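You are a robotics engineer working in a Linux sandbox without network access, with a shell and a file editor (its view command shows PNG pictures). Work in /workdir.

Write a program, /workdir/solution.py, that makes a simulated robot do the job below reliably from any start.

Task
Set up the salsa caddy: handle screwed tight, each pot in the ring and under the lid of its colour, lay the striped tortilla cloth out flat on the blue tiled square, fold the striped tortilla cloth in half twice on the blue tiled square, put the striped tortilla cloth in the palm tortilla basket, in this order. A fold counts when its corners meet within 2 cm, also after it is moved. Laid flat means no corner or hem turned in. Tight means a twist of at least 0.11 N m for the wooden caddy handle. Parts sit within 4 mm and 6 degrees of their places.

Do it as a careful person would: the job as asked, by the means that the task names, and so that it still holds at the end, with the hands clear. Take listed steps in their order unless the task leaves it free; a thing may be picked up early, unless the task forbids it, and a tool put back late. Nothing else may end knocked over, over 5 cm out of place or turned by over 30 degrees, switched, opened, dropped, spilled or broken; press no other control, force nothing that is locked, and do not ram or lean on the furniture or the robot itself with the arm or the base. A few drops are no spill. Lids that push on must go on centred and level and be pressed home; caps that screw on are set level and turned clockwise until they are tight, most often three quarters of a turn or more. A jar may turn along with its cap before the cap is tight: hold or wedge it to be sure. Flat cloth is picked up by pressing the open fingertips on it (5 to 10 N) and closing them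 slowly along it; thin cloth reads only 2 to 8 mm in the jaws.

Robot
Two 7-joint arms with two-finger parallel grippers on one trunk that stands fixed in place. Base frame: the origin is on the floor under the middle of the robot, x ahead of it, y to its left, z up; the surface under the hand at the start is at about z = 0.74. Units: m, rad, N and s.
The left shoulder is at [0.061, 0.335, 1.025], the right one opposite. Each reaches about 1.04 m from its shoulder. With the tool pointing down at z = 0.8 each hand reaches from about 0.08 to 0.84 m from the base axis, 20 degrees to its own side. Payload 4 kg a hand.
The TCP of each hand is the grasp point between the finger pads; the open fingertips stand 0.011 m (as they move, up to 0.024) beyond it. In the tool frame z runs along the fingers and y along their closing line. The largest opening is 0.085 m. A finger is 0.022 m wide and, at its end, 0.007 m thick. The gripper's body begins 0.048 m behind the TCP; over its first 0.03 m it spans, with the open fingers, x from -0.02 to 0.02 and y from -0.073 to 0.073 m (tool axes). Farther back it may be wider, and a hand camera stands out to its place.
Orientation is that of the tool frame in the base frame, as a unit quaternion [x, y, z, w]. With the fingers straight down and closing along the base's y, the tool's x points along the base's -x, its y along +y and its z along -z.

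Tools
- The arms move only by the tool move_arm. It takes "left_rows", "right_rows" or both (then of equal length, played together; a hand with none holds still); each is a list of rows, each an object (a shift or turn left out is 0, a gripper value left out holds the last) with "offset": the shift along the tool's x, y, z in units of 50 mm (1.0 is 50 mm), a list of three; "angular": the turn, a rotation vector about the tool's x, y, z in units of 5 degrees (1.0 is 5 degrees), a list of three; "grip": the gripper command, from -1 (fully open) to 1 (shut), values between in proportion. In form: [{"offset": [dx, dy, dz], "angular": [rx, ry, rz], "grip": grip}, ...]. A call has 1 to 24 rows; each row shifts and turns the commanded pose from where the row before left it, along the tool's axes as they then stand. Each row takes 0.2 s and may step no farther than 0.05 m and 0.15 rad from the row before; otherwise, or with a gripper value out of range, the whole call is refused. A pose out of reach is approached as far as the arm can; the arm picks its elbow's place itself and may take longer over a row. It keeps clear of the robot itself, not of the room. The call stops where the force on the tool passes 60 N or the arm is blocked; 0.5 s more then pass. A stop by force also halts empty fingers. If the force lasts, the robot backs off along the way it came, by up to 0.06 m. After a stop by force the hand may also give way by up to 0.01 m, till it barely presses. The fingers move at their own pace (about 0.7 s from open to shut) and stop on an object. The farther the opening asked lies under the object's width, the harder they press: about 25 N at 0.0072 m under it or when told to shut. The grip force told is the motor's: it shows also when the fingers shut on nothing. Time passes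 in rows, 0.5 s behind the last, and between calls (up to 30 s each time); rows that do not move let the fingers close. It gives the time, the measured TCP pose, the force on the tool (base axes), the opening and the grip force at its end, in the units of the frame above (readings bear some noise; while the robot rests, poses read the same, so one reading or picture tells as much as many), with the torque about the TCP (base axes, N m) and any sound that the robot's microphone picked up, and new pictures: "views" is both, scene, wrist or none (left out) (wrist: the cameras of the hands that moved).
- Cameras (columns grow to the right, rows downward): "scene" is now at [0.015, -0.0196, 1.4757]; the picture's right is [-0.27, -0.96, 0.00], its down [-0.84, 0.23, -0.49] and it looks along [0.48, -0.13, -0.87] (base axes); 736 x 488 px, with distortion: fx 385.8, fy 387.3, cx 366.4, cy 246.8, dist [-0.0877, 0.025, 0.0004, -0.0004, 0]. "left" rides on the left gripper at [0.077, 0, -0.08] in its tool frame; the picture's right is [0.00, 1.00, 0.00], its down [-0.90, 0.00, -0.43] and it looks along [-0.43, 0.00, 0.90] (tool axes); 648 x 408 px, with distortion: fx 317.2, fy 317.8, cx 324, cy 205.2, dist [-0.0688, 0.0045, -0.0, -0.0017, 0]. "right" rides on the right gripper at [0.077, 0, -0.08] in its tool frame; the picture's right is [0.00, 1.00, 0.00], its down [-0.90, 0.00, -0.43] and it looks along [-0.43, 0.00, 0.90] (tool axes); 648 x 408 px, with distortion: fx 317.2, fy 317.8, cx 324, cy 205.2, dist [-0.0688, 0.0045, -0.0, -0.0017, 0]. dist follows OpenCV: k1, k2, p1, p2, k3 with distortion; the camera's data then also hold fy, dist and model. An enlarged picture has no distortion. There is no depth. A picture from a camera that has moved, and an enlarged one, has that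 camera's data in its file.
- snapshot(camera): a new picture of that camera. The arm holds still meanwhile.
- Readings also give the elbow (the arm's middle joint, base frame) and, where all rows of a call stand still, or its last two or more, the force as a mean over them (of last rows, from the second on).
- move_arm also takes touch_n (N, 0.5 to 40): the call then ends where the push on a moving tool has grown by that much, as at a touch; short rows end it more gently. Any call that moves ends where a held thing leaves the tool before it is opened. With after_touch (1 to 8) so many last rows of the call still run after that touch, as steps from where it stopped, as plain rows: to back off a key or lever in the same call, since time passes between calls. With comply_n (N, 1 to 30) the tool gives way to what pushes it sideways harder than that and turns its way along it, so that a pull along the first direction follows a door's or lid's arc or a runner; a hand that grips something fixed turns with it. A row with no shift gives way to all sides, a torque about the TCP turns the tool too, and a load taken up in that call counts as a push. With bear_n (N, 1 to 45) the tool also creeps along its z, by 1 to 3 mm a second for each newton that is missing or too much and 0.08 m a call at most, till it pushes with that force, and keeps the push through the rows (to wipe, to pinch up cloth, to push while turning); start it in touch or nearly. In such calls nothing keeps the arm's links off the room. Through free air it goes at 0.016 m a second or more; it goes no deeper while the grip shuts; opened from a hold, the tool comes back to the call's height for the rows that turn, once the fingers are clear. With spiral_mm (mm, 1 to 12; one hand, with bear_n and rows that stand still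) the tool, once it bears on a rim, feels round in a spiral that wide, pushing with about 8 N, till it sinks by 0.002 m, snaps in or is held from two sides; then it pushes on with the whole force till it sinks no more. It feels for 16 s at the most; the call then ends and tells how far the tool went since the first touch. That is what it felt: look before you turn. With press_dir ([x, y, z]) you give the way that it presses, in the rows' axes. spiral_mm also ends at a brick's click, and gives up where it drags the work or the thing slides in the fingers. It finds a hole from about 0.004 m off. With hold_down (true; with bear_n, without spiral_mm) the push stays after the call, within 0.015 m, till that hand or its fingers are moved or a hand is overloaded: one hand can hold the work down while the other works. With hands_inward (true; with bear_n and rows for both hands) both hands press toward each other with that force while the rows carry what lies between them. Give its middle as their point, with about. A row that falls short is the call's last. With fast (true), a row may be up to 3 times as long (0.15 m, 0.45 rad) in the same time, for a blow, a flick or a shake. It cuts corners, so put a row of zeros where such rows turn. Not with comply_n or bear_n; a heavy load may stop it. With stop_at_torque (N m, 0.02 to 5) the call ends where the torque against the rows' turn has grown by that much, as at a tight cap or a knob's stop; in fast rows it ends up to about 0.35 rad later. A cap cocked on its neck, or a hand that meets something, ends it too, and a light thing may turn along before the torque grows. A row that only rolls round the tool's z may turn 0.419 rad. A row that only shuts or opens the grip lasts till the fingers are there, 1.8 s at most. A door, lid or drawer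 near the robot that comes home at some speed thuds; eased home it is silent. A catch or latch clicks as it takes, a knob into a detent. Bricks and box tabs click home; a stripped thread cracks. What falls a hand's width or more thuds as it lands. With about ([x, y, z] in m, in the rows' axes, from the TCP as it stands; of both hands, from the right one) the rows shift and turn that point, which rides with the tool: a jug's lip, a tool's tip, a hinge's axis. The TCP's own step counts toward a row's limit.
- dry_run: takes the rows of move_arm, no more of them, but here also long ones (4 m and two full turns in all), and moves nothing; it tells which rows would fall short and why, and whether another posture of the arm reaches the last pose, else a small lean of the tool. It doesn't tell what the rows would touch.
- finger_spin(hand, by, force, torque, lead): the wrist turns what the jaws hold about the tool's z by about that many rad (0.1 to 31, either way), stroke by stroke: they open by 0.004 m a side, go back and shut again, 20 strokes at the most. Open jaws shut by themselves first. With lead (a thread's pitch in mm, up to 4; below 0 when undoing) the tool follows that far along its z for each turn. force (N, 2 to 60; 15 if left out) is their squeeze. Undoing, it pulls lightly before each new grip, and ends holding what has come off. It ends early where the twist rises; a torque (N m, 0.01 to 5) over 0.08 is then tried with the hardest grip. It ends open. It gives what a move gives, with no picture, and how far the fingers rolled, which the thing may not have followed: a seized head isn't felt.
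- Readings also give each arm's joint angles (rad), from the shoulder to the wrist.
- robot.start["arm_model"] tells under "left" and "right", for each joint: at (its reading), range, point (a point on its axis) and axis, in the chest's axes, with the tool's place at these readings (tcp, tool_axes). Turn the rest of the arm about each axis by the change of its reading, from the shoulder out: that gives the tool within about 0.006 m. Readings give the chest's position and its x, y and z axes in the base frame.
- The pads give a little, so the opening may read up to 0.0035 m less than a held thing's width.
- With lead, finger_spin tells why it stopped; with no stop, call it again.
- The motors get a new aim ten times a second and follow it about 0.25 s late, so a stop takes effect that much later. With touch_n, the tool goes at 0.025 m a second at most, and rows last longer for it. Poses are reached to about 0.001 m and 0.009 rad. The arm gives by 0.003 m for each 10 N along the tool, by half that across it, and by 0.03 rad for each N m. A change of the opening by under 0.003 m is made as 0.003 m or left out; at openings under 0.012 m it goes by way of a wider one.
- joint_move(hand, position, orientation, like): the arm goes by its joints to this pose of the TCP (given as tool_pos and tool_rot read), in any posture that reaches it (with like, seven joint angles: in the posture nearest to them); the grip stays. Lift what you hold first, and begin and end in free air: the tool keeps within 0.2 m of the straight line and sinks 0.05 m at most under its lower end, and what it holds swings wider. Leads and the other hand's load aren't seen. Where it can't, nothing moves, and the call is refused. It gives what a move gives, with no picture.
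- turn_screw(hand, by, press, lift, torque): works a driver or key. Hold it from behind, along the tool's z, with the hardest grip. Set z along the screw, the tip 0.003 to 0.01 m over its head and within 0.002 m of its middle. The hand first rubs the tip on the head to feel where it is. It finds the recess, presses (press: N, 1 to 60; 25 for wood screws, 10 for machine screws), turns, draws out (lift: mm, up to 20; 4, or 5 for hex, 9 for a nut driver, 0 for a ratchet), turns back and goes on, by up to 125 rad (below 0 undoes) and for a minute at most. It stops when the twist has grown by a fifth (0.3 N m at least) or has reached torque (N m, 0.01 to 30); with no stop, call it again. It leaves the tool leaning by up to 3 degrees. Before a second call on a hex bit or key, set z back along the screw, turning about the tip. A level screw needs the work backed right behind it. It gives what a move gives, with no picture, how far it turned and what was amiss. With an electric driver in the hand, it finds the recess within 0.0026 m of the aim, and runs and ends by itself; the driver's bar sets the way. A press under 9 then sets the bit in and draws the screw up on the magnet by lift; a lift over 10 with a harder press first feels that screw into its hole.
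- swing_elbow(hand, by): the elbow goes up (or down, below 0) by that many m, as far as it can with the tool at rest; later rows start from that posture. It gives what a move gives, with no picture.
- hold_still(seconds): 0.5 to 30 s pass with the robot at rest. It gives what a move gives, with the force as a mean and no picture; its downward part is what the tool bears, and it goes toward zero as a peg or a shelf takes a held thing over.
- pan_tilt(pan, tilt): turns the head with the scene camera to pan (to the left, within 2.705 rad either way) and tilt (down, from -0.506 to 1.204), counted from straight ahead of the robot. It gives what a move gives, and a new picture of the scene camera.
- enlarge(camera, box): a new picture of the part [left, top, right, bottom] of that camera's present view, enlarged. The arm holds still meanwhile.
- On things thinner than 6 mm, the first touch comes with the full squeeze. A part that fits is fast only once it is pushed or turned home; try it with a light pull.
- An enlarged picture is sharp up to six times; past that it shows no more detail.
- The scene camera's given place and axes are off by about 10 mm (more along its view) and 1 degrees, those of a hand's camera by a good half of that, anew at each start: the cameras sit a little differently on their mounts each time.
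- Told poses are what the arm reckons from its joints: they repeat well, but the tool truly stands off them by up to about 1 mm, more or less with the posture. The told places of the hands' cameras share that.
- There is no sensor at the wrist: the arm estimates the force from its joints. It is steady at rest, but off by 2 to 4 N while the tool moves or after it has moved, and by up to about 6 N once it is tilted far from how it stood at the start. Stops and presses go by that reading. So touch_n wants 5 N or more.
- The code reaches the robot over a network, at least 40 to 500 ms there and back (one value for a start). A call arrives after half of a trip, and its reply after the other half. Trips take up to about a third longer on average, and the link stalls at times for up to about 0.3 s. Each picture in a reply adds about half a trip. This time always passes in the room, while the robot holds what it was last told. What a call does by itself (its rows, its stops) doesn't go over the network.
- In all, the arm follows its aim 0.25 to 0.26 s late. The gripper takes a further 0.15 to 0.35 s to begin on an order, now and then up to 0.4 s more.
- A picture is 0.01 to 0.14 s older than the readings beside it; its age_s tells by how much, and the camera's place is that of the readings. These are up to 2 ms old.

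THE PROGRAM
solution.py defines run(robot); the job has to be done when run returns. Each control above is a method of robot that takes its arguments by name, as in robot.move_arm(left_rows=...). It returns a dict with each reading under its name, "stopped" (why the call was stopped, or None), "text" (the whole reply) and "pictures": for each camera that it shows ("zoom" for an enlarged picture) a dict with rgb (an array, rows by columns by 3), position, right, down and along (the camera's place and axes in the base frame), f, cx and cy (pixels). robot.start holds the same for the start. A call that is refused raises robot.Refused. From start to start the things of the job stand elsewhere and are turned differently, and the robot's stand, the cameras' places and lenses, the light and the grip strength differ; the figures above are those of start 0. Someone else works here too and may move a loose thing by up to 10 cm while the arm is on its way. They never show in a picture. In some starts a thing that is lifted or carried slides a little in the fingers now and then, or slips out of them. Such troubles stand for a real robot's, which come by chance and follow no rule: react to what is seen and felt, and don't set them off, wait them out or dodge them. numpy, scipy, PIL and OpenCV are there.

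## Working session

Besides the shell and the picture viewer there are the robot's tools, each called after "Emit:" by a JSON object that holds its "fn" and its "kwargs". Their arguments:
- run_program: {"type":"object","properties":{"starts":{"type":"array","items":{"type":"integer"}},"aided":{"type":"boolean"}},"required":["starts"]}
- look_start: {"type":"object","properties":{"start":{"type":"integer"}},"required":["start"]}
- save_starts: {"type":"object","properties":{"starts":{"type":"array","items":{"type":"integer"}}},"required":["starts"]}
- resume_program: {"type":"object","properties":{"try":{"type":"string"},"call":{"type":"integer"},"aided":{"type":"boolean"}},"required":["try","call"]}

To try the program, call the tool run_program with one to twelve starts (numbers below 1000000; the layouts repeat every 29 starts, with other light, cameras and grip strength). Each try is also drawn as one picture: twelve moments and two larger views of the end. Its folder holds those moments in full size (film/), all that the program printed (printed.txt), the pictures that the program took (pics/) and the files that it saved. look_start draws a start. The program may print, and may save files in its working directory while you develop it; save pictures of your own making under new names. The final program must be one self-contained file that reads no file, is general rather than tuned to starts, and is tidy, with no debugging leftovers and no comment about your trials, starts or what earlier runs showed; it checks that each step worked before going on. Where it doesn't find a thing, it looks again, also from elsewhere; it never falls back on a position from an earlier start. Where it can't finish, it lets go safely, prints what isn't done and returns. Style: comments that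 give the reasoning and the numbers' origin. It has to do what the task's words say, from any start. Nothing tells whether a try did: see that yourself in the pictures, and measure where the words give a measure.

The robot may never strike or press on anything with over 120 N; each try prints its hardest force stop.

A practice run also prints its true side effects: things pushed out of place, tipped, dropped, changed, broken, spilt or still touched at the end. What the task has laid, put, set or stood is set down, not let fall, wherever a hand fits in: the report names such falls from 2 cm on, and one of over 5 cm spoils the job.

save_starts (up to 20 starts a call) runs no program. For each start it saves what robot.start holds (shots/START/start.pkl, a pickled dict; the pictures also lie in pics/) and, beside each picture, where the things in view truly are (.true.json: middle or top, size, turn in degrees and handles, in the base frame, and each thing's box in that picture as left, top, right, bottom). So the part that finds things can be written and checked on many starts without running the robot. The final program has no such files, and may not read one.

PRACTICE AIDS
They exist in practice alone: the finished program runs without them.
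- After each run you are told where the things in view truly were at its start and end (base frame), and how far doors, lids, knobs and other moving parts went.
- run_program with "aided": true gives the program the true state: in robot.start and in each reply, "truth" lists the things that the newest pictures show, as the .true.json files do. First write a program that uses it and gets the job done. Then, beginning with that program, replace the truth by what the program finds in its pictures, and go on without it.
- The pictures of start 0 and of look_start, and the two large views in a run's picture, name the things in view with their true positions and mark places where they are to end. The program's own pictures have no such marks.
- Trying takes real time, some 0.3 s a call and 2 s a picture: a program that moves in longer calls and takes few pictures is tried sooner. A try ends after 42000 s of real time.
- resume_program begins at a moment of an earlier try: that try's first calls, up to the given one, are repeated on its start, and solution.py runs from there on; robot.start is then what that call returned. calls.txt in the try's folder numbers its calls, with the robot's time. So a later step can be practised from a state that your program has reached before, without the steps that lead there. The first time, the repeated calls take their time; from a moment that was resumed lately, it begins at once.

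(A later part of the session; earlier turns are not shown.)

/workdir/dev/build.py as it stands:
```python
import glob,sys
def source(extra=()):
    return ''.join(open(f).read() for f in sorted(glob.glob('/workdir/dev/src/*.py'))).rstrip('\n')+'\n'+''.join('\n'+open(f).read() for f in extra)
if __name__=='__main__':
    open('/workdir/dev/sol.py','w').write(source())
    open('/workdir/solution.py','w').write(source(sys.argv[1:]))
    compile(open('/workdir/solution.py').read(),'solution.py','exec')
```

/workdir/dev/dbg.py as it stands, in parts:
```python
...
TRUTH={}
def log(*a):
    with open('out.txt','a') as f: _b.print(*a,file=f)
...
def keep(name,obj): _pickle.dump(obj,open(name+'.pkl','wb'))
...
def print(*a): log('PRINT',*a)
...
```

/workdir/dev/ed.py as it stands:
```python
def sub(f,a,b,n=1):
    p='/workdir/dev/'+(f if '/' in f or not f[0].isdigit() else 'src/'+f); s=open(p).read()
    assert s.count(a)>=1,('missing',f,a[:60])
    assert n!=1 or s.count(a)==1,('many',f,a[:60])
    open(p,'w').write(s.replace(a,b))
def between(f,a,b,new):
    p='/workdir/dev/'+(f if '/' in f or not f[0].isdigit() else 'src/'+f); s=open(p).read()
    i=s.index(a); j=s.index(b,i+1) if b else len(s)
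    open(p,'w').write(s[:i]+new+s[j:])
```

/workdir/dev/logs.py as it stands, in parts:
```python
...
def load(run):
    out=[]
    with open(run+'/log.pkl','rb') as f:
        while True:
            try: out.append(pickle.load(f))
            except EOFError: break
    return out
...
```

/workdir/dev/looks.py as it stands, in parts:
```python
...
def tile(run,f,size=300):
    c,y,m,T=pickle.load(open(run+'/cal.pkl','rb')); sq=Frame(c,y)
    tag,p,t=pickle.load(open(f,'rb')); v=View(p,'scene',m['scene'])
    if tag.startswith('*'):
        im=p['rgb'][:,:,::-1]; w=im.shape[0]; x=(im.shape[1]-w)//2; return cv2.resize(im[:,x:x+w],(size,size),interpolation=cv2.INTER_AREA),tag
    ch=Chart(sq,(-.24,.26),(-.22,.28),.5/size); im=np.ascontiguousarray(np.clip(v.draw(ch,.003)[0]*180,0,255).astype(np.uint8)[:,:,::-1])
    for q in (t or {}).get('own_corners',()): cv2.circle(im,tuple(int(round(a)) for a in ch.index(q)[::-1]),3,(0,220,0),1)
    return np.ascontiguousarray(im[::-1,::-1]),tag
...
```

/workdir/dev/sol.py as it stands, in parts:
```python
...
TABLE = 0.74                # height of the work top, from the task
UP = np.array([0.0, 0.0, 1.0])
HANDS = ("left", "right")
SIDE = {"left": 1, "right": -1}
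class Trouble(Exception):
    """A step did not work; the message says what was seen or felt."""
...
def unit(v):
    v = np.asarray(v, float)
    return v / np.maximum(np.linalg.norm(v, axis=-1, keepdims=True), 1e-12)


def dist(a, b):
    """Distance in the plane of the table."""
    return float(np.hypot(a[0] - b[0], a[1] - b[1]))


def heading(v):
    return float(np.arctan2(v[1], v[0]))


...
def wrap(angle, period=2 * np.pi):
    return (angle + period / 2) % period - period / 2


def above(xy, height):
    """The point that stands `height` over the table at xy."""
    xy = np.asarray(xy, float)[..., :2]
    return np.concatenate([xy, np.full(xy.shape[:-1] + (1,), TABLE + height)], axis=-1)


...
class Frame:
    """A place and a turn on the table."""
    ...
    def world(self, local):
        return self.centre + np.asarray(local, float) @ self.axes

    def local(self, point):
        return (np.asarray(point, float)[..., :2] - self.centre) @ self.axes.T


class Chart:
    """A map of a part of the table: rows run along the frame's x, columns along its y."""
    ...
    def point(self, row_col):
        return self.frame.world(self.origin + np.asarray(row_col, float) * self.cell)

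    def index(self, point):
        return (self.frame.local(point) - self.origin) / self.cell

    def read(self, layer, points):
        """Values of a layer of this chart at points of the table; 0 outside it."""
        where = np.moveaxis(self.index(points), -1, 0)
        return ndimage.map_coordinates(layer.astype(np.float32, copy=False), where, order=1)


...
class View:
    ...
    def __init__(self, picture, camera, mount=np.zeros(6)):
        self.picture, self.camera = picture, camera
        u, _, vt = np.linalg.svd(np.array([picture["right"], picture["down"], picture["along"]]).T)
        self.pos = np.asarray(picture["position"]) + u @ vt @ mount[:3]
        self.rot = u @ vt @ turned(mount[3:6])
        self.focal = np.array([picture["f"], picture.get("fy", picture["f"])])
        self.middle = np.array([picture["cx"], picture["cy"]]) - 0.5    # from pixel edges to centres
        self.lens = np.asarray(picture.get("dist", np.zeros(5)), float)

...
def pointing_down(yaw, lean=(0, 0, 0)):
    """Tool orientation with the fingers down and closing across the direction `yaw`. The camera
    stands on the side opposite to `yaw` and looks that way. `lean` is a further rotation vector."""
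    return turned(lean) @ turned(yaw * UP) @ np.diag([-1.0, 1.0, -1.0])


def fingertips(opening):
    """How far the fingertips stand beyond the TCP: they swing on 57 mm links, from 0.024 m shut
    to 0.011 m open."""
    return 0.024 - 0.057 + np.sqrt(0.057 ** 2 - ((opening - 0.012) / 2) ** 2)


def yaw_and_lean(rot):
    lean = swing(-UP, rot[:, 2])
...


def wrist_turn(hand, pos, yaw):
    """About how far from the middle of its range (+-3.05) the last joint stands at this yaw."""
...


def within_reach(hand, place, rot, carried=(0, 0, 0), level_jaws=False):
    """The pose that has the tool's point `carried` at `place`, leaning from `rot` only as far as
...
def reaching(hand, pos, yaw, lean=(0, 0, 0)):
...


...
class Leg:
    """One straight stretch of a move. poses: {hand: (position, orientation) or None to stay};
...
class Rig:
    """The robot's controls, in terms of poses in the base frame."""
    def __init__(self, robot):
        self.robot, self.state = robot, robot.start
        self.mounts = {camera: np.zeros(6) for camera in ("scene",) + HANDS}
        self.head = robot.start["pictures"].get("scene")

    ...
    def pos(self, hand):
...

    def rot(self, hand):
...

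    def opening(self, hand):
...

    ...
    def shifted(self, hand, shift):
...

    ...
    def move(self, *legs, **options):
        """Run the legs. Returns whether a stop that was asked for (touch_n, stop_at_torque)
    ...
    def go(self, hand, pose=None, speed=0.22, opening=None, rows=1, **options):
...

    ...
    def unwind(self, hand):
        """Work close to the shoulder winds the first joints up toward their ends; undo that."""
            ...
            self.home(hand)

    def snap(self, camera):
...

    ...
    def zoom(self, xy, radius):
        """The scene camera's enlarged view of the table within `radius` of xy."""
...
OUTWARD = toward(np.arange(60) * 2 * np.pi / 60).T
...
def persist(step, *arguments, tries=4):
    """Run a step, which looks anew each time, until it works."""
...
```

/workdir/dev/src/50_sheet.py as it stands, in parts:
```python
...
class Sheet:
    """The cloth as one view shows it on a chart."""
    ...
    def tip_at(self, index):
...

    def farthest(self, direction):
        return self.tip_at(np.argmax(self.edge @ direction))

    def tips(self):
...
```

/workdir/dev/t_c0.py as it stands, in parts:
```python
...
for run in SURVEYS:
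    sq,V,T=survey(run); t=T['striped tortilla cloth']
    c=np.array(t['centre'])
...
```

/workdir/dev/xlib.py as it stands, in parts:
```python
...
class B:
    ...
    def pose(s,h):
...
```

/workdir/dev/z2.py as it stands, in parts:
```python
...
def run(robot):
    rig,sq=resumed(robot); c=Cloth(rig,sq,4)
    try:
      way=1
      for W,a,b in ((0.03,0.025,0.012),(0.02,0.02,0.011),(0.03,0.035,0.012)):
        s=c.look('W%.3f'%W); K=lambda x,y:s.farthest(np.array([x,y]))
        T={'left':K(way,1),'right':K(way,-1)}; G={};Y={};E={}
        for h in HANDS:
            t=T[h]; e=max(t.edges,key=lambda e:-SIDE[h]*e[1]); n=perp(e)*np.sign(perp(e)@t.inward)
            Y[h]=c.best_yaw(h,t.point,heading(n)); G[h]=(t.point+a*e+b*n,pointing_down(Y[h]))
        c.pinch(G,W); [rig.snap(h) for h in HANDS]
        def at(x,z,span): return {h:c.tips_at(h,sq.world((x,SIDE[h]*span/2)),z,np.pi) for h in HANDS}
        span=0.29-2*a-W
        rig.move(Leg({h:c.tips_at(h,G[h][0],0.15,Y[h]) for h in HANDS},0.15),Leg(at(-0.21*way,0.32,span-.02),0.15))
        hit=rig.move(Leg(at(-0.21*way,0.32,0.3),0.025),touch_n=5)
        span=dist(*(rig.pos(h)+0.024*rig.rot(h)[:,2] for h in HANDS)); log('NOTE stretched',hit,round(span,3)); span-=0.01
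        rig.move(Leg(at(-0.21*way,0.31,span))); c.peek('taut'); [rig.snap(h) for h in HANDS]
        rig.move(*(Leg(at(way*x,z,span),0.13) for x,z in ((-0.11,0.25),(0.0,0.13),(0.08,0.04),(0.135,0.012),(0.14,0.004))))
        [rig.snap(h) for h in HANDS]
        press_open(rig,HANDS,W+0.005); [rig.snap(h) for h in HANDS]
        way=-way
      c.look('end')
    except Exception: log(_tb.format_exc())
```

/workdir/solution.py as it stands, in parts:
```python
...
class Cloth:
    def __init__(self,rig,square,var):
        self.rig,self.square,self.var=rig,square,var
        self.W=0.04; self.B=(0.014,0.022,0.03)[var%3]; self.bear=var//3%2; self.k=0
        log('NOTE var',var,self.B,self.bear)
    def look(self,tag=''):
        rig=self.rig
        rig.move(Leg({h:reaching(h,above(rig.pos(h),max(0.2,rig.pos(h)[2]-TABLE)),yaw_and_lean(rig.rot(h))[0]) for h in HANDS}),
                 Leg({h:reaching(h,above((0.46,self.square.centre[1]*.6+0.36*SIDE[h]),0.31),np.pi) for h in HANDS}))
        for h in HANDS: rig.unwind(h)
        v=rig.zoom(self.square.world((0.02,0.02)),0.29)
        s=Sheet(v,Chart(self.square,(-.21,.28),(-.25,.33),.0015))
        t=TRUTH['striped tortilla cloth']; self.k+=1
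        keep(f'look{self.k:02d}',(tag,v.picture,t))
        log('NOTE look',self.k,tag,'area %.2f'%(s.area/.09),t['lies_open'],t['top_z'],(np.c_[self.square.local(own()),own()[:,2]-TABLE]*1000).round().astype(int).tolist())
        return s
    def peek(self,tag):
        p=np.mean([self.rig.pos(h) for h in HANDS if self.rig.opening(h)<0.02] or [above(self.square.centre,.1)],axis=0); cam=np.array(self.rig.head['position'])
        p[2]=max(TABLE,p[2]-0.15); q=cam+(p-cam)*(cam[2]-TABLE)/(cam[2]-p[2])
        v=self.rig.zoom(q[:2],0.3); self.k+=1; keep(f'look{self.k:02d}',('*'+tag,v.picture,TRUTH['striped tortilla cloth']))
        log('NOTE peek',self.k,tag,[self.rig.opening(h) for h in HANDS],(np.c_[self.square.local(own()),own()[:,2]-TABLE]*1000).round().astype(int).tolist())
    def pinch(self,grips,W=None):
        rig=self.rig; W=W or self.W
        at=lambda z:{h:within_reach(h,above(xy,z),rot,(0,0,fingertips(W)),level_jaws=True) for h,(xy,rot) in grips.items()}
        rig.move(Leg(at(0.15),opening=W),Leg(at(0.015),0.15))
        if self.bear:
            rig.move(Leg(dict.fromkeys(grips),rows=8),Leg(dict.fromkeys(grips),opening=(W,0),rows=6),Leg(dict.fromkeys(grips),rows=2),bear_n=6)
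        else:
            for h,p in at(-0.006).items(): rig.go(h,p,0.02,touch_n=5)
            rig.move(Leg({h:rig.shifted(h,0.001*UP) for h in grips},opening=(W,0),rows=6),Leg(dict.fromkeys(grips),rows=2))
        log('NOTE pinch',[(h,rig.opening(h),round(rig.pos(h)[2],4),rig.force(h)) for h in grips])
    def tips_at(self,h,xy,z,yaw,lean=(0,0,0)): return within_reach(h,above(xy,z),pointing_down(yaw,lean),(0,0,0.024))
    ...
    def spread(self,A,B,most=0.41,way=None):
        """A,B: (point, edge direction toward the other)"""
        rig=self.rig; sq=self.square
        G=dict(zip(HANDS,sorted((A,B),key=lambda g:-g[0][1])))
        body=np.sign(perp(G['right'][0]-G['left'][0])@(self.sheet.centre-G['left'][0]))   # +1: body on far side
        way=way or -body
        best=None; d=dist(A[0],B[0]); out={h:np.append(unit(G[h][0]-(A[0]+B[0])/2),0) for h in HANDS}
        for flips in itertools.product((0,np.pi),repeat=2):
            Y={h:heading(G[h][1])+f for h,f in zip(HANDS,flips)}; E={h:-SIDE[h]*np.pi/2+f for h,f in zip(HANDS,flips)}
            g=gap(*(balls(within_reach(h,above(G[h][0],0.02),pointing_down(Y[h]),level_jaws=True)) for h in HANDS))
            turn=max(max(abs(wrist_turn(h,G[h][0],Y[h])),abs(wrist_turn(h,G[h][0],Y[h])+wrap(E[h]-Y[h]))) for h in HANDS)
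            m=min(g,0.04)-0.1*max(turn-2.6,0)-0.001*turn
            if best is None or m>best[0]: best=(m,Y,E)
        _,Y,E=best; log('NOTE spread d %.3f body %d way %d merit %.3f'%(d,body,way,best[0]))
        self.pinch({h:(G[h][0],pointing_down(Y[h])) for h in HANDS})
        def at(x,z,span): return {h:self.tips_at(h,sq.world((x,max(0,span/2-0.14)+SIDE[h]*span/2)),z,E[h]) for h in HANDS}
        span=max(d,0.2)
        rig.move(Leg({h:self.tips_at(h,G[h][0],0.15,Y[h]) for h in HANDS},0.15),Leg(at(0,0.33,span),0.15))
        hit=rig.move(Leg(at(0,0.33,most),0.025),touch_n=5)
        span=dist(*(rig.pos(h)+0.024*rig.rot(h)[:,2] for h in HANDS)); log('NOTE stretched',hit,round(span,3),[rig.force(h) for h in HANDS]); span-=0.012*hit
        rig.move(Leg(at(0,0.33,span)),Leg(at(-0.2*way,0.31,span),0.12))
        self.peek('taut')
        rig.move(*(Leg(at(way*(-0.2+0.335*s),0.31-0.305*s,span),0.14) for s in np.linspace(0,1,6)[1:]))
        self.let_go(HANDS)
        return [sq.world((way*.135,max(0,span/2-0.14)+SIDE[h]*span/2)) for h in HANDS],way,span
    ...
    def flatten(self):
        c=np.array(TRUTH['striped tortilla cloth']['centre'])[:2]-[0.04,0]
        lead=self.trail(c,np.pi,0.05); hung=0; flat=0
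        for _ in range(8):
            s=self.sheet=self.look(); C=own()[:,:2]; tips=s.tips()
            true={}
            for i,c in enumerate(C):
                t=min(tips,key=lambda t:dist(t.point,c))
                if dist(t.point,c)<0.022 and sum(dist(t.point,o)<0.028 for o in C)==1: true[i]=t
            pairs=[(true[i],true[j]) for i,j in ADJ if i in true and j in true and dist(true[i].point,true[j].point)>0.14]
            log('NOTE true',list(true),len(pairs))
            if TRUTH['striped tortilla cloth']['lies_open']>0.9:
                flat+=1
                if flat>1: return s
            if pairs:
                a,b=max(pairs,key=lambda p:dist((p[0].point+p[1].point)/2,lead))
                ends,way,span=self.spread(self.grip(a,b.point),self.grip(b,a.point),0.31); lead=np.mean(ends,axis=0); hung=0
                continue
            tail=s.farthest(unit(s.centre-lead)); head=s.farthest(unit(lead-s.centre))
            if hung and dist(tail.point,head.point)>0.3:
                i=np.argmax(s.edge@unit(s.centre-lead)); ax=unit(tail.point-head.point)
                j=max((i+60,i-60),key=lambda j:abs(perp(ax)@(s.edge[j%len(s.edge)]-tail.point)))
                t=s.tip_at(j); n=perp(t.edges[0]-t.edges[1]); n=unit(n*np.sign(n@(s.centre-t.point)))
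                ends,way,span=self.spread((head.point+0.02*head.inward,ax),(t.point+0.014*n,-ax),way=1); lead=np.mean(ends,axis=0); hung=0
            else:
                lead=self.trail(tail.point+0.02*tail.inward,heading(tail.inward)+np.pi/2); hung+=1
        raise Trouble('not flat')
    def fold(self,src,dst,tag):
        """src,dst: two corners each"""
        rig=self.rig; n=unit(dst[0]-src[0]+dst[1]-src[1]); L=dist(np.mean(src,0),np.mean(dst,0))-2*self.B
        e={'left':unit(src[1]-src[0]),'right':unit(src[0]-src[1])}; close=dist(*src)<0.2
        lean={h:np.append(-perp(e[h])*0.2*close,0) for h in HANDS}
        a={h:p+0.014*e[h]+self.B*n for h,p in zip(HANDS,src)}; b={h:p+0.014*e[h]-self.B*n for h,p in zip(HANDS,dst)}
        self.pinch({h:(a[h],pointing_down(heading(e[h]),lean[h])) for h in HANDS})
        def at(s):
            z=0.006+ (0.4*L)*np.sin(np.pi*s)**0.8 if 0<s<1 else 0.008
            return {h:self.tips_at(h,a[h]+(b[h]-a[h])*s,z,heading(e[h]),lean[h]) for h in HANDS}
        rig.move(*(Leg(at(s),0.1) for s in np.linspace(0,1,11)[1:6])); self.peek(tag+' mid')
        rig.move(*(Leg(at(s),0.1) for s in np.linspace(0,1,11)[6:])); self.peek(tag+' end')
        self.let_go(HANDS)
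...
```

View /workdir/view/a.png

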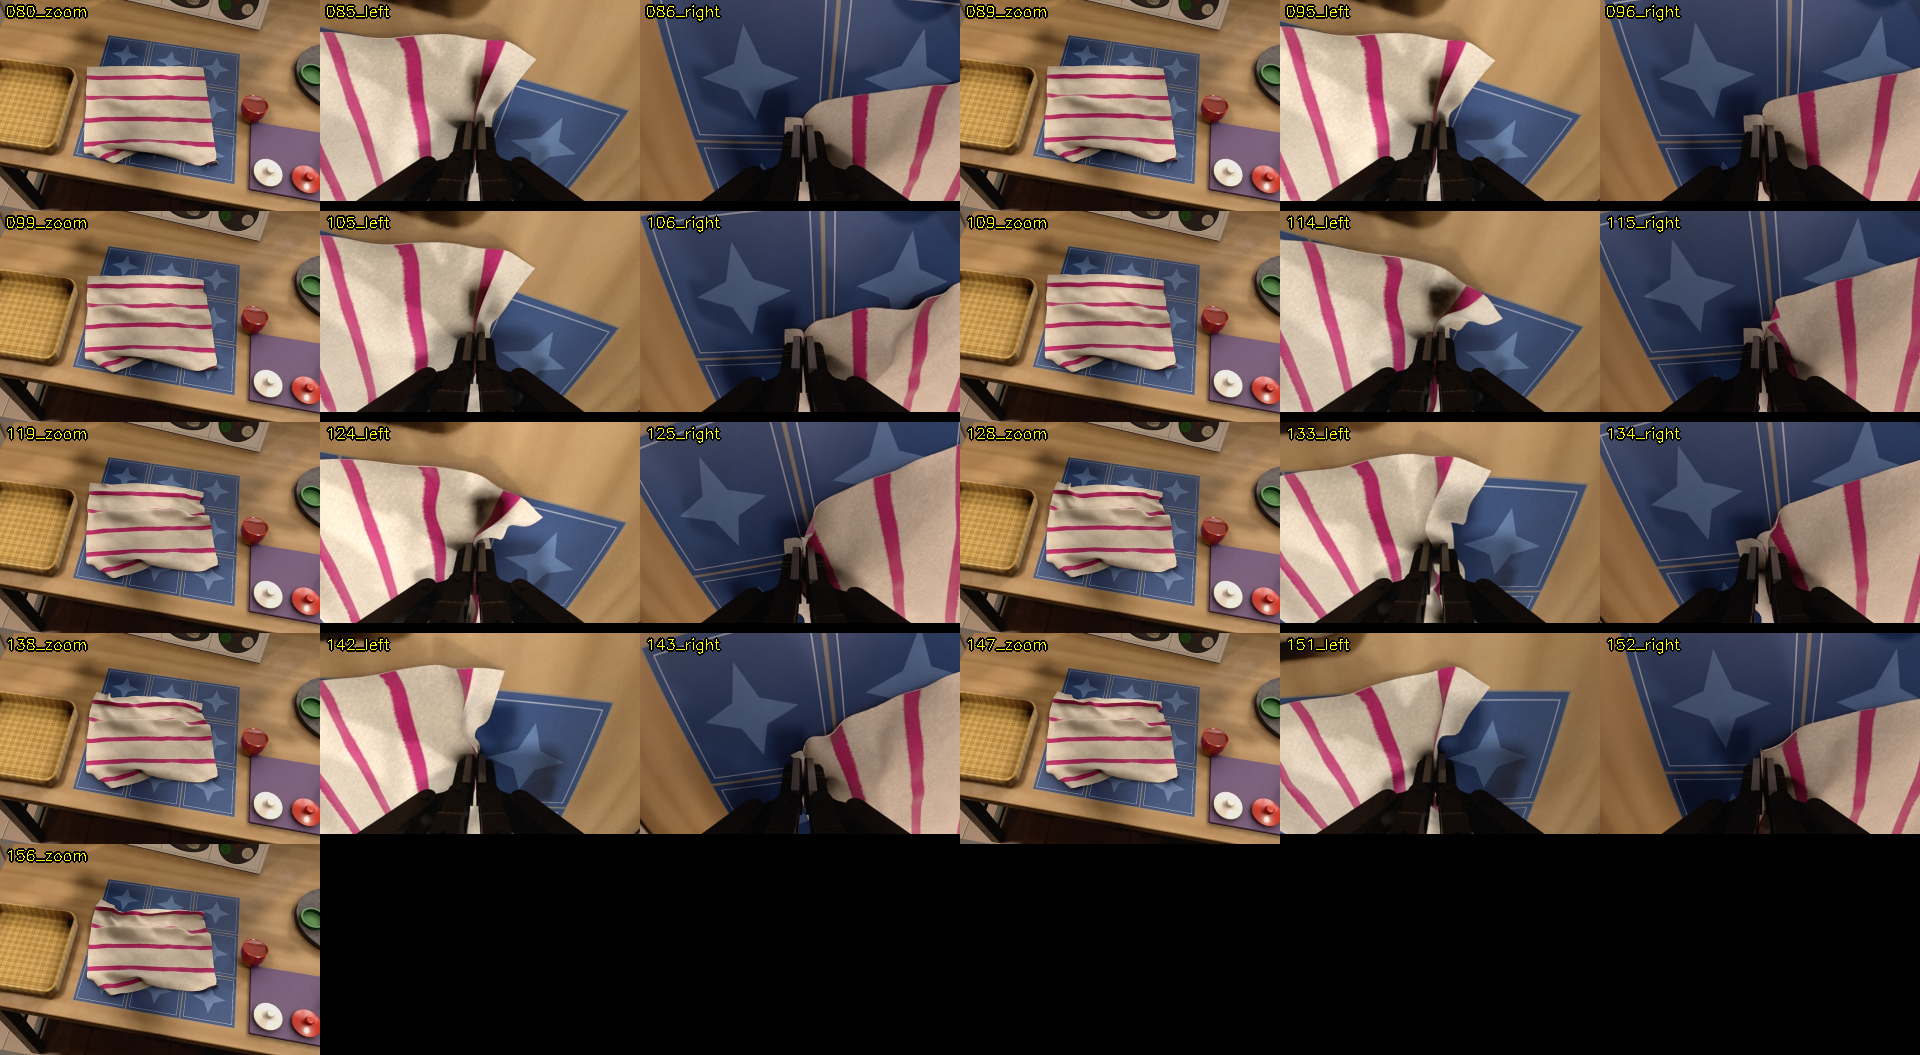

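```bash
cd /workdir/dev; python3 - <<'E'
from ed import *
sub('50_sheet.py','''    def farthest(self''','''    def hold(self, tip, closing):
        """The place nearest to a tip where jaws closing along this line have both fingertips on
        the cloth; if it is too narrow for that, they straddle it."""
        depth = ndimage.distance_transform_edt(self.mask) * self.chart.cell
        places = self.chart.xy[(depth > 0.01) & (np.linalg.norm(self.chart.xy - tip.point, axis=-1) < 0.055)]
        for side in (-1, 1):
            places = places[self.chart.read(depth, places + side * 0.0235 * closing) > 0.006]
        return min(places, key=lambda place: dist(place, tip.point), default=tip.point + 0.025 * tip.inward)

    def farthest(self''')
E
cat > z1.py <<'E'
HAND_SHAPE = np.array([(0,0.02,0.005,0.014),(0,-0.02,0.005,0.014),(0,0.035,-0.025,0.018),(0,-0.035,-0.025,0.018),(0,0.045,-0.06,0.025),(0,-0.045,-0.06,0.025),(0.077,0,-0.095,0.035),(0,0,-0.13,0.045),(0,0,-0.22,0.06),(0,0,-0.31,0.07)])
def balls(pose): return np.c_[pose[0]+HAND_SHAPE[:,:3]@pose[1].T,HAND_SHAPE[:,3]]
def gap(a,b): return np.min(np.linalg.norm(a[:,None,:3]-b[:,:3],axis=-1)-a[:,None,3]-b[:,3])
def perp(v): return np.array([-v[1],v[0]])
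def own(): return np.array(TRUTH['striped tortilla cloth']['own_corners'])
class Cloth:
    def __init__(self,rig,square,var):
        self.rig,self.square,self.var=rig,square,var
        self.W=0.04; self.k=0
        log('NOTE var',var)
        b=TRUTH['palm tortilla basket']; f=Frame(b['centre'],np.radians(b['yaw'])); ring=OUTWARD/np.abs(OUTWARD).max(1,keepdims=True)*0.1
        self.obst=np.c_[above(f.world(ring),0.03),np.full(60,0.012)]
    def look(self,tag=''):
        rig=self.rig
        rig.move(Leg({h:reaching(h,above(rig.pos(h),max(0.2,rig.pos(h)[2]-TABLE)),*yaw_and_lean(rig.rot(h))) for h in HANDS}),
                 Leg({h:reaching(h,above((0.46,self.square.centre[1]*.6+0.36*SIDE[h]),0.31),np.pi) for h in HANDS}))
        for h in HANDS: rig.unwind(h)
        v=rig.zoom(self.square.world((0.02,0.02)),0.29)
        s=Sheet(v,Chart(self.square,(-.21,.28),(-.25,.33),.0015))
        t=TRUTH['striped tortilla cloth']; self.k+=1
        keep(f'look{self.k:02d}',(tag,v.picture,t))
        log('NOTE look',self.k,tag,'area %.2f'%(s.area/.09),t['lies_open'],t['top_z'],(np.c_[self.square.local(own()),own()[:,2]-TABLE]*1000).round().astype(int).tolist())
        return s
    def peek(self,tag):
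        p=np.mean([self.rig.pos(h) for h in HANDS if self.rig.opening(h)<0.02] or [above(self.square.centre,.1)],axis=0); cam=np.array(self.rig.head['position'])
        p[2]=max(TABLE,p[2]-0.15); q=cam+(p-cam)*(cam[2]-TABLE)/(cam[2]-p[2])
        v=self.rig.zoom(q[:2],0.3); self.k+=1; keep(f'look{self.k:02d}',('*'+tag,v.picture,TRUTH['striped tortilla cloth']))
        log('NOTE peek',self.k,tag,[self.rig.opening(h) for h in HANDS],(np.c_[self.square.local(own()),own()[:,2]-TABLE]*1000).round().astype(int).tolist())
    def poses(self,grips,z): return {h:within_reach(h,above(xy,z),rot,(0,0,fingertips(self.W)),level_jaws=True) for h,(xy,rot) in grips.items()}
    def room(self,grips):
        B=[balls(p) for p in self.poses(grips,0).values()]
        return min([gap(b,self.obst) for b in B]+[gap(*B)]*(len(B)>1) if len(B)>1 else [gap(B[0],self.obst)])
    def pinch(self,grips):
        rig=self.rig; W=self.W; H=dict.fromkeys(grips)
        rig.move(Leg(self.poses(grips,0.15),opening=W),Leg(self.poses(grips,0.008),0.15))
        rig.move(Leg(H,rows=3),bear_n=5)
        try: rig.move(Leg(H,opening=(W,0),rows=12),Leg(H,rows=2),bear_n=5)
        except Trouble as e: log('NOTE',e); rig.move(Leg(H,opening=0,rows=3))
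        log('NOTE pinch',[(h,rig.opening(h)) for h in grips])
        if min(rig.opening(h) for h in grips)<0.0012:
            self.press_open(grips); raise Trouble('missed')
    def tips_at(self,h,xy,z,yaw,lean=(0,0,0)): return within_reach(h,above(xy,z),pointing_down(yaw,lean),(0,0,0.024),level_jaws=z<0.02)
    def let_go(self,hands):
        rig=self.rig
        rig.move(Leg(dict.fromkeys(hands),opening=(0.005,self.W),rows=3),Leg(dict.fromkeys(hands),rows=2),Leg({h:within_reach(h,*rig.shifted(h,0.06*UP)) for h in hands},0.1))
    def press_open(self,hands,W=0.042):
        H=dict.fromkeys(hands); rig=self.rig
        try:
            rig.move(Leg(H,rows=3),bear_n=4); rig.move(Leg(H,opening=(0.004,W),rows=6),Leg(H,rows=2),bear_n=4)
        except Trouble as e: log('NOTE',e)
        rig.move(Leg({h:within_reach(h,*rig.shifted(h,0.05*UP)) for h in hands},0.1,opening=W))
    def best_yaw(self,h,xy,yaw):
        return min((yaw,yaw+np.pi),key=lambda y:abs(wrist_turn(h,xy,y)))
    def trail(self,xy,yaw,end=(0.17,0.15)):
        h='left'; sq=self.square; rig=self.rig; yaw=self.best_yaw(h,xy,yaw)
        self.pinch({h:(xy,pointing_down(yaw))})
        a,b=sq.world((-0.18,-0.1)),sq.world(end); y2=self.best_yaw(h,sq.centre,heading(b-a)+np.pi/2)
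        rig.move(Leg({h:self.tips_at(h,xy,0.3,yaw)},0.18),Leg({h:self.tips_at(h,(xy+a)/2,0.41,y2)},0.18),Leg({h:self.tips_at(h,a,0.41,y2)},0.12))
        rig.move(*(Leg({h:self.tips_at(h,a+(b-a)*s,0.41-0.405*s,y2)},0.15) for s in np.linspace(0,1,6)[1:]))
        self.let_go([h]); return b
    def plan(self,tips,style):
        T=dict(zip(HANDS,sorted(tips,key=lambda t:-t.point[1]))); d=dist(*(t.point for t in tips)); P={}
        for h,o in (HANDS,HANDS[::-1]):
            t=T[h]; to=unit(T[o].point-t.point)
            if style is None:
                P[h]=(self.sheet.hold(t,perp(to)),heading(to),0,np.append(-perp(to)*np.interp(d,[.08,.24],[.35,0]),0))
            else:
                e=max(t.edges,key=lambda e:e@to); n=perp(e)*np.sign(perp(e)@t.inward)
                c={'perp':n,'along':e,'cross':unit(e-n),'bis':unit(e+n)}[style]
                P[h]=(self.sheet.hold(t,c),heading(perp(c)),heading(perp(c))-heading(e),np.zeros(3))
        best=None
        for flips in itertools.product((0,np.pi),repeat=2):
            Y={h:P[h][1]+f for h,f in zip(HANDS,flips)}; E={h:-SIDE[h]*np.pi/2+f+P[h][2] for h,f in zip(HANDS,flips)}
            G={h:(P[h][0],pointing_down(Y[h],P[h][3])) for h in HANDS}
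            turn=max(max(abs(wrist_turn(h,P[h][0],Y[h])),abs(wrist_turn(h,P[h][0],Y[h])+wrap(E[h]-Y[h]))) for h in HANDS)
            m=min(self.room(G),0.04)-0.1*max(turn-2.6,0)-0.001*turn
            if best is None or m>best[0]: best=(m,G,E)
        return best
    def spread(self,tips,style=None,flip=False,back=False,way=None):
        rig=self.rig; sq=self.square; m,G,E=self.plan(tips,style); d=dist(G['left'][0],G['right'][0])
        body=np.sign(perp(G['right'][0]-G['left'][0])@(self.sheet.centre-G['left'][0]))   # +1: body on far side
        way=way or (body if flip else -body); log('NOTE spread d %.3f body %d way %d merit %.3f'%(d,body,way,m),style,flip,back)
        self.pinch(G)
        def at(x,z,span): return {h:self.tips_at(h,sq.world((x,max(0,span/2-0.14)+SIDE[h]*span/2)),z,E[h],(-SIDE[h]*np.interp(span,[.06,.2],[.35,0]),0,0)) for h in HANDS}
        rig.move(Leg(self.poses(G,0.15),0.15),Leg(at(0,0.33,d-0.01*(d>0.2)),0.15))
        hit=rig.move(Leg(at(0,0.33,max(d,0.2)),0.025),Leg(at(0,0.33,0.4),0.025),touch_n=4)
        span=dist(*(rig.pos(h)+0.024*rig.rot(h)[:,2] for h in HANDS)); log('NOTE stretched',hit,round(span,3),[rig.opening(h) for h in HANDS]); span-=0.012*hit
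        rig.move(Leg(at(0,0.33,span)),Leg(at(-0.22*way,0.31,span),0.12),Leg(dict.fromkeys(HANDS),rows=3))
        if style: self.peek('taut')
        path=[(-0.19,0.3),(-0.1,0.24),(0,0.14),(0.08,0.06)]+([(0.145,0.035),(0.135,0.012),(0.12,0.005)] if back else [(0.125,0.015),(0.13,0.005)])
        rig.move(*(Leg(at(way*x,z,span),0.13 if z>0.03 else 0.06) for x,z in path))
        self.press_open(HANDS)
        return sq.world((way*.135,0))
    def flatten(self):
        c=np.array(TRUTH['striped tortilla cloth']['centre'])[:2]-[0.04,0]
        lead=self.trail(c,np.pi,(0.12,0.09)); hung=0; flat=0; tag=''; last=None
        for _ in range(11):
          s=self.sheet=self.look(tag); C=own()[:,:2]; tips=s.tips(); tag=''
          try:
            true={}
            for i,c in enumerate(C):
                t=min(tips,key=lambda t:dist(t.point,c))
                if dist(t.point,c)<0.02 and sum(dist(t.point,o)<0.035 for o in C)==1: true[i]=t
            pairs=[(true[i],true[j]) for i,j in ADJ if i in true and j in true and dist(true[i].point,true[j].point)>0.1]
            pairs=[p for p in pairs if self.plan(p,None)[0]>0.008]
            if s.area>0.7*.09:
                flat+=1
                if flat>3 or TRUTH['striped tortilla cloth']['lies_open']>=0.97: return s
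                w=-np.sign(lead[0]-s.centre[0]); V=VARS[self.var]
                lead=self.spread([s.farthest(np.array([w,y])) for y in (1,-1)],*V); tag='v%d'%self.var
                continue
            if pairs and last!='pair':
                last='pair'; lead=self.spread(max(pairs,key=lambda p:dist((p[0].point+p[1].point)/2,lead))); hung=0; tag='pair'
                continue
            last=None
            tail=s.farthest(unit(s.centre-lead)); head=s.farthest(unit(lead-s.centre))
            if hung and dist(tail.point,head.point)>0.3:
                i=np.argmax(s.edge@unit(s.centre-lead)); ax=unit(tail.point-head.point)
                j=max((i+50,i-50),key=lambda j:abs(perp(ax)@(s.edge[j%len(s.edge)]-tail.point)))
                t=s.tip_at(j); t.inward=unit(s.centre-t.point)
                if self.plan((head,t),None)[0]>0.008:
                    lead=self.spread((head,t),way=1); hung=0; tag='diag'; continue
            for t in [tail]+sorted(tips,key=lambda t:-dist(t.point,lead)):
                p=s.hold(t,t.inward); y=self.best_yaw('left',p,heading(perp(t.inward)))
                if self.room({'left':(p,pointing_down(y))})>0.008: break
            lead=self.trail(p,y); hung+=1; tag='trail'
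          except Trouble as e:
            log('NOTE trouble',e); tag='fail'; rig=self.rig; H=[h for h in HANDS if 0.001<rig.opening(h)<0.02]
            if len(H)==1:
                o=HANDS[1-HANDS.index(H[0])]; rig.go(o,reaching(o,above((0.46,0.38*SIDE[o]),0.31),np.pi),opening=.04)
                rig.move(*(Leg({H[0]:self.tips_at(H[0],self.square.world((x,0)),z,np.pi)},0.15) for x,z in ((-.17,.4),(.16,.01)))); lead=self.square.world((.16,0))
            self.let_go(HANDS)
        raise Trouble('not flat')
    def fold(self,src,dst,tag):
        """src,dst: two corners each"""
        B=0.032; rig=self.rig; n=unit(dst[0]-src[0]+dst[1]-src[1]); L=dist(np.mean(src,0),np.mean(dst,0))-2*B
        e={'left':unit(src[1]-src[0]),'right':unit(src[0]-src[1])}; close=dist(*src)<0.2
        lean={h:np.append(-perp(e[h])*0.25*close,0) for h in HANDS}
        a={h:p+0.014*e[h]+B*n for h,p in zip(HANDS,src)}; b={h:p+0.014*e[h]-0.06*n for h,p in zip(HANDS,dst)}
        self.pinch({h:(a[h],pointing_down(heading(e[h]),lean[h])) for h in HANDS}); self.peek(tag+' start')
        def at(s):
            z=0.006+ (0.38*L)*np.sin(np.pi*s)**0.8 if 0<s<1 else 0.012
            return {h:self.tips_at(h,a[h]+(b[h]-a[h])*s,z,heading(e[h]),lean[h]) for h in HANDS}
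        rig.move(*(Leg(at(s),0.1) for s in np.linspace(0,1,11)[1:])); self.peek(tag+' end'); rig.snap('left')
        self.let_go(HANDS)
ADJ=[(0,1),(1,2),(2,3),(3,0)]
VARS=[('perp',False,True),('perp',True,False),('along',False,False),('cross',False,False),('bis',False,True),('along',False,True)]
def run(robot):
    rig=Rig(robot)
    try:
        square=persist(find_workplace,rig); keep('cal',(square.centre,square.yaw,rig.mounts,TRUTH))
        c=Cloth(rig,square,VAR.get(round(robot.start['pictures']['scene']['f'],1),0))
        s=c.flatten()
        K=lambda s,x,y:s.farthest(np.array([x,y])).point
        c.fold([K(s,1,1),K(s,1,-1)],[K(s,-1,1),K(s,-1,-1)],'f1'); s=c.look('f1')
        c.fold([K(s,1,-1),K(s,-1,-1)],[K(s,1,1),K(s,-1,1)],'f2'); s=c.look('f2')
    except Exception: log(_tb.format_exc())
E
cat > var.py <<'E'
"""python3 var.py n s1 s2 ... : writes vars.py mapping each start (by focal length) to a variant"""
import sys,pickle
n=int(sys.argv[1]); V={}
for i,s in enumerate(sys.argv[2:]):
    f=round(pickle.load(open(f'/workdir/shots/{s}/start.pkl','rb'))['pictures']['scene']['f'],1); assert f not in V,s
    V[float(f)]=i%n
open('/workdir/dev/vars.py','w').write(f'VAR={V}\n'); print(V)
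E
```

```text
(no output)
```

Emit:
{"fn": "save_starts", "kwargs": {"starts": [43,45,46,47,53]}}

```text
shots/43: start.pkl, pics/000_scene.true.json, pics/000_right.true.json, pics/000_left.true.json
shots/45: start.pkl, pics/000_scene.true.json, pics/000_right.true.json, pics/000_left.true.json
shots/46: start.pkl, pics/000_scene.true.json, pics/000_right.true.json, pics/000_left.true.json
shots/47: start.pkl, pics/000_scene.true.json, pics/000_right.true.json, pics/000_left.true.json
shots/53: start.pkl, pics/000_scene.true.json, pics/000_right.true.json, pics/000_left.true.json
```

```bash
cd /workdir/dev; python3 var.py 6 8 14 16 17 18 24 45 46 47 53 37 43 && python3 build.py dbg.py vars.py z1.py; cat > mock.py <<'E'
"""Kinematics-free mock robot for catching slips in the code: replays one picture."""
import sys,pickle,numpy as np
from scipy.spatial.transform import Rotation as R
class Mock:
    class Refused(Exception): pass
    def __init__(s,run,looks):
        s.cal=pickle.load(open(run+'/cal.pkl','rb')); s.looks=[pickle.load(open(f'{run}/look{k:02d}.pkl','rb')) for k in looks]; s.i=0
        s.st={'clock':0,'stopped':None,'text':'','pictures':{'scene':s.looks[0][1]}}
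        for h,y in (('left',.4),('right',-.4)):
            s.st.update({h+'_tool_pos':[.46,y,1.05],h+'_tool_rot':R.from_matrix(np.diag([1.,-1,-1])).as_quat(),h+'_ft_force':[0,0,0],h+'_moment':[0,0,0],h+'_opening':.085,h+'_finger_force':0,h+'_joint angles':[0]*7,h+'_elbow':[0,0,0]})
        s.start=dict(s.st,truth=list(s.cal[3].values())); s.yaw={'left':np.pi,'right':np.pi}
    def move_arm(s,**k):
        for h,sd in (('left',1),('right',-1)):
            p=np.array(s.st[h+'_tool_pos']); r=R.from_quat(s.st[h+'_tool_rot'])
            for row in k.get(h+'_rows',[]):
                assert np.linalg.norm(row['offset'])<=1.0 and np.linalg.norm(row['angular'])*np.radians(5)<=.15,row
                p=p+r.apply(row['offset'])*.05; d=R.from_rotvec(np.radians(5)*np.array(row['angular'])); s.yaw[h]+=r.apply(d.as_rotvec())[2]; r=r*d
                if 'grip' in row: s.st[h+'_opening']=max(.002,(1-row['grip'])/2*.085)
            q=-sd*(s.yaw[h]-np.pi-np.arctan2(p[1]-.33*sd,p[0]-.06))
            if abs(q)>3.05: print('Q7',h,q)
            s.st[h+'_tool_pos']=p.round(4).tolist(); s.st[h+'_tool_rot']=r.as_quat(); s.st[h+'_joint angles']=[0]*6+[round(float(q),2)]
        return dict(s.st)
    def enlarge(s,**k):
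        if min(s.st['left_opening'],s.st['right_opening'])>.02: s.i+=1
        tag,p,t=s.looks[min(s.i,len(s.looks))-1]; return dict(s.st,pictures={'zoom':p},truth=[t])
    def snapshot(s,camera): return dict(s.st,pictures={camera:s.looks[0][1]})
E
cd /tmp; rm -f out.txt; python3 - <<'E'
import sys; sys.path.insert(0,'/workdir/dev')
from mock import *
exec(open('/workdir/solution.py').read())
for v in range(6):
    m=Mock('/workdir/runs/011_start17',[2,4,8,10,12,14,16,14,16]); rig=Rig(m); rig.mounts=m.cal[2]; c=Cloth(rig,Frame(*m.cal[:2]),v); s=c.flatten()
    K=lambda s,x,y:s.farthest(np.array([x,y])).point
    c.fold([K(s,1,1),K(s,1,-1)],[K(s,-1,1),K(s,-1,-1)],'f1')
E
grep "spread\|trouble" out.txt | head -20
```

```text
{305.7: 0, 395.3: 1, 399.2: 2, 331.0: 3, 381.4: 4, 376.0: 5, 380.1: 0, 306.4: 1, 342.3: 2, 339.2: 3, 326.7: 4, 311.4: 5}
NOTE spread d 0.246 body 1 way 1 merit 0.038 None False False
NOTE spread d 0.180 body -1 way 1 merit 0.038 None False False
NOTE spread d 0.249 body 1 way -1 merit 0.038 perp False True
NOTE spread d 0.262 body -1 way 1 merit 0.034 perp False True
NOTE spread d 0.249 body 1 way -1 merit 0.038 perp False True
NOTE spread d 0.246 body 1 way 1 merit 0.038 None False False
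NOTE spread d 0.180 body -1 way 1 merit 0.038 None False False
NOTE spread d 0.249 body 1 way 1 merit 0.038 perp True False
NOTE spread d 0.264 body 1 way 1 merit 0.032 perp True False
NOTE spread d 0.249 body 1 way 1 merit 0.038 perp True False
NOTE spread d 0.246 body 1 way 1 merit 0.038 None False False
NOTE spread d 0.180 body -1 way 1 merit 0.038 None False False
NOTE spread d 0.222 body 1 way -1 merit 0.039 along False False
NOTE spread d 0.230 body -1 way 1 merit 0.039 along False False
NOTE spread d 0.222 body 1 way -1 merit 0.039 along False False
NOTE spread d 0.246 body 1 way 1 merit 0.038 None False False
NOTE spread d 0.180 body -1 way 1 merit 0.038 None False False
NOTE spread d 0.243 body 1 way -1 merit 0.039 cross False False
NOTE spread d 0.251 body -1 way 1 merit 0.032 cross False False
NOTE spread d 0.243 body 1 way -1 merit 0.039 cross False False
```

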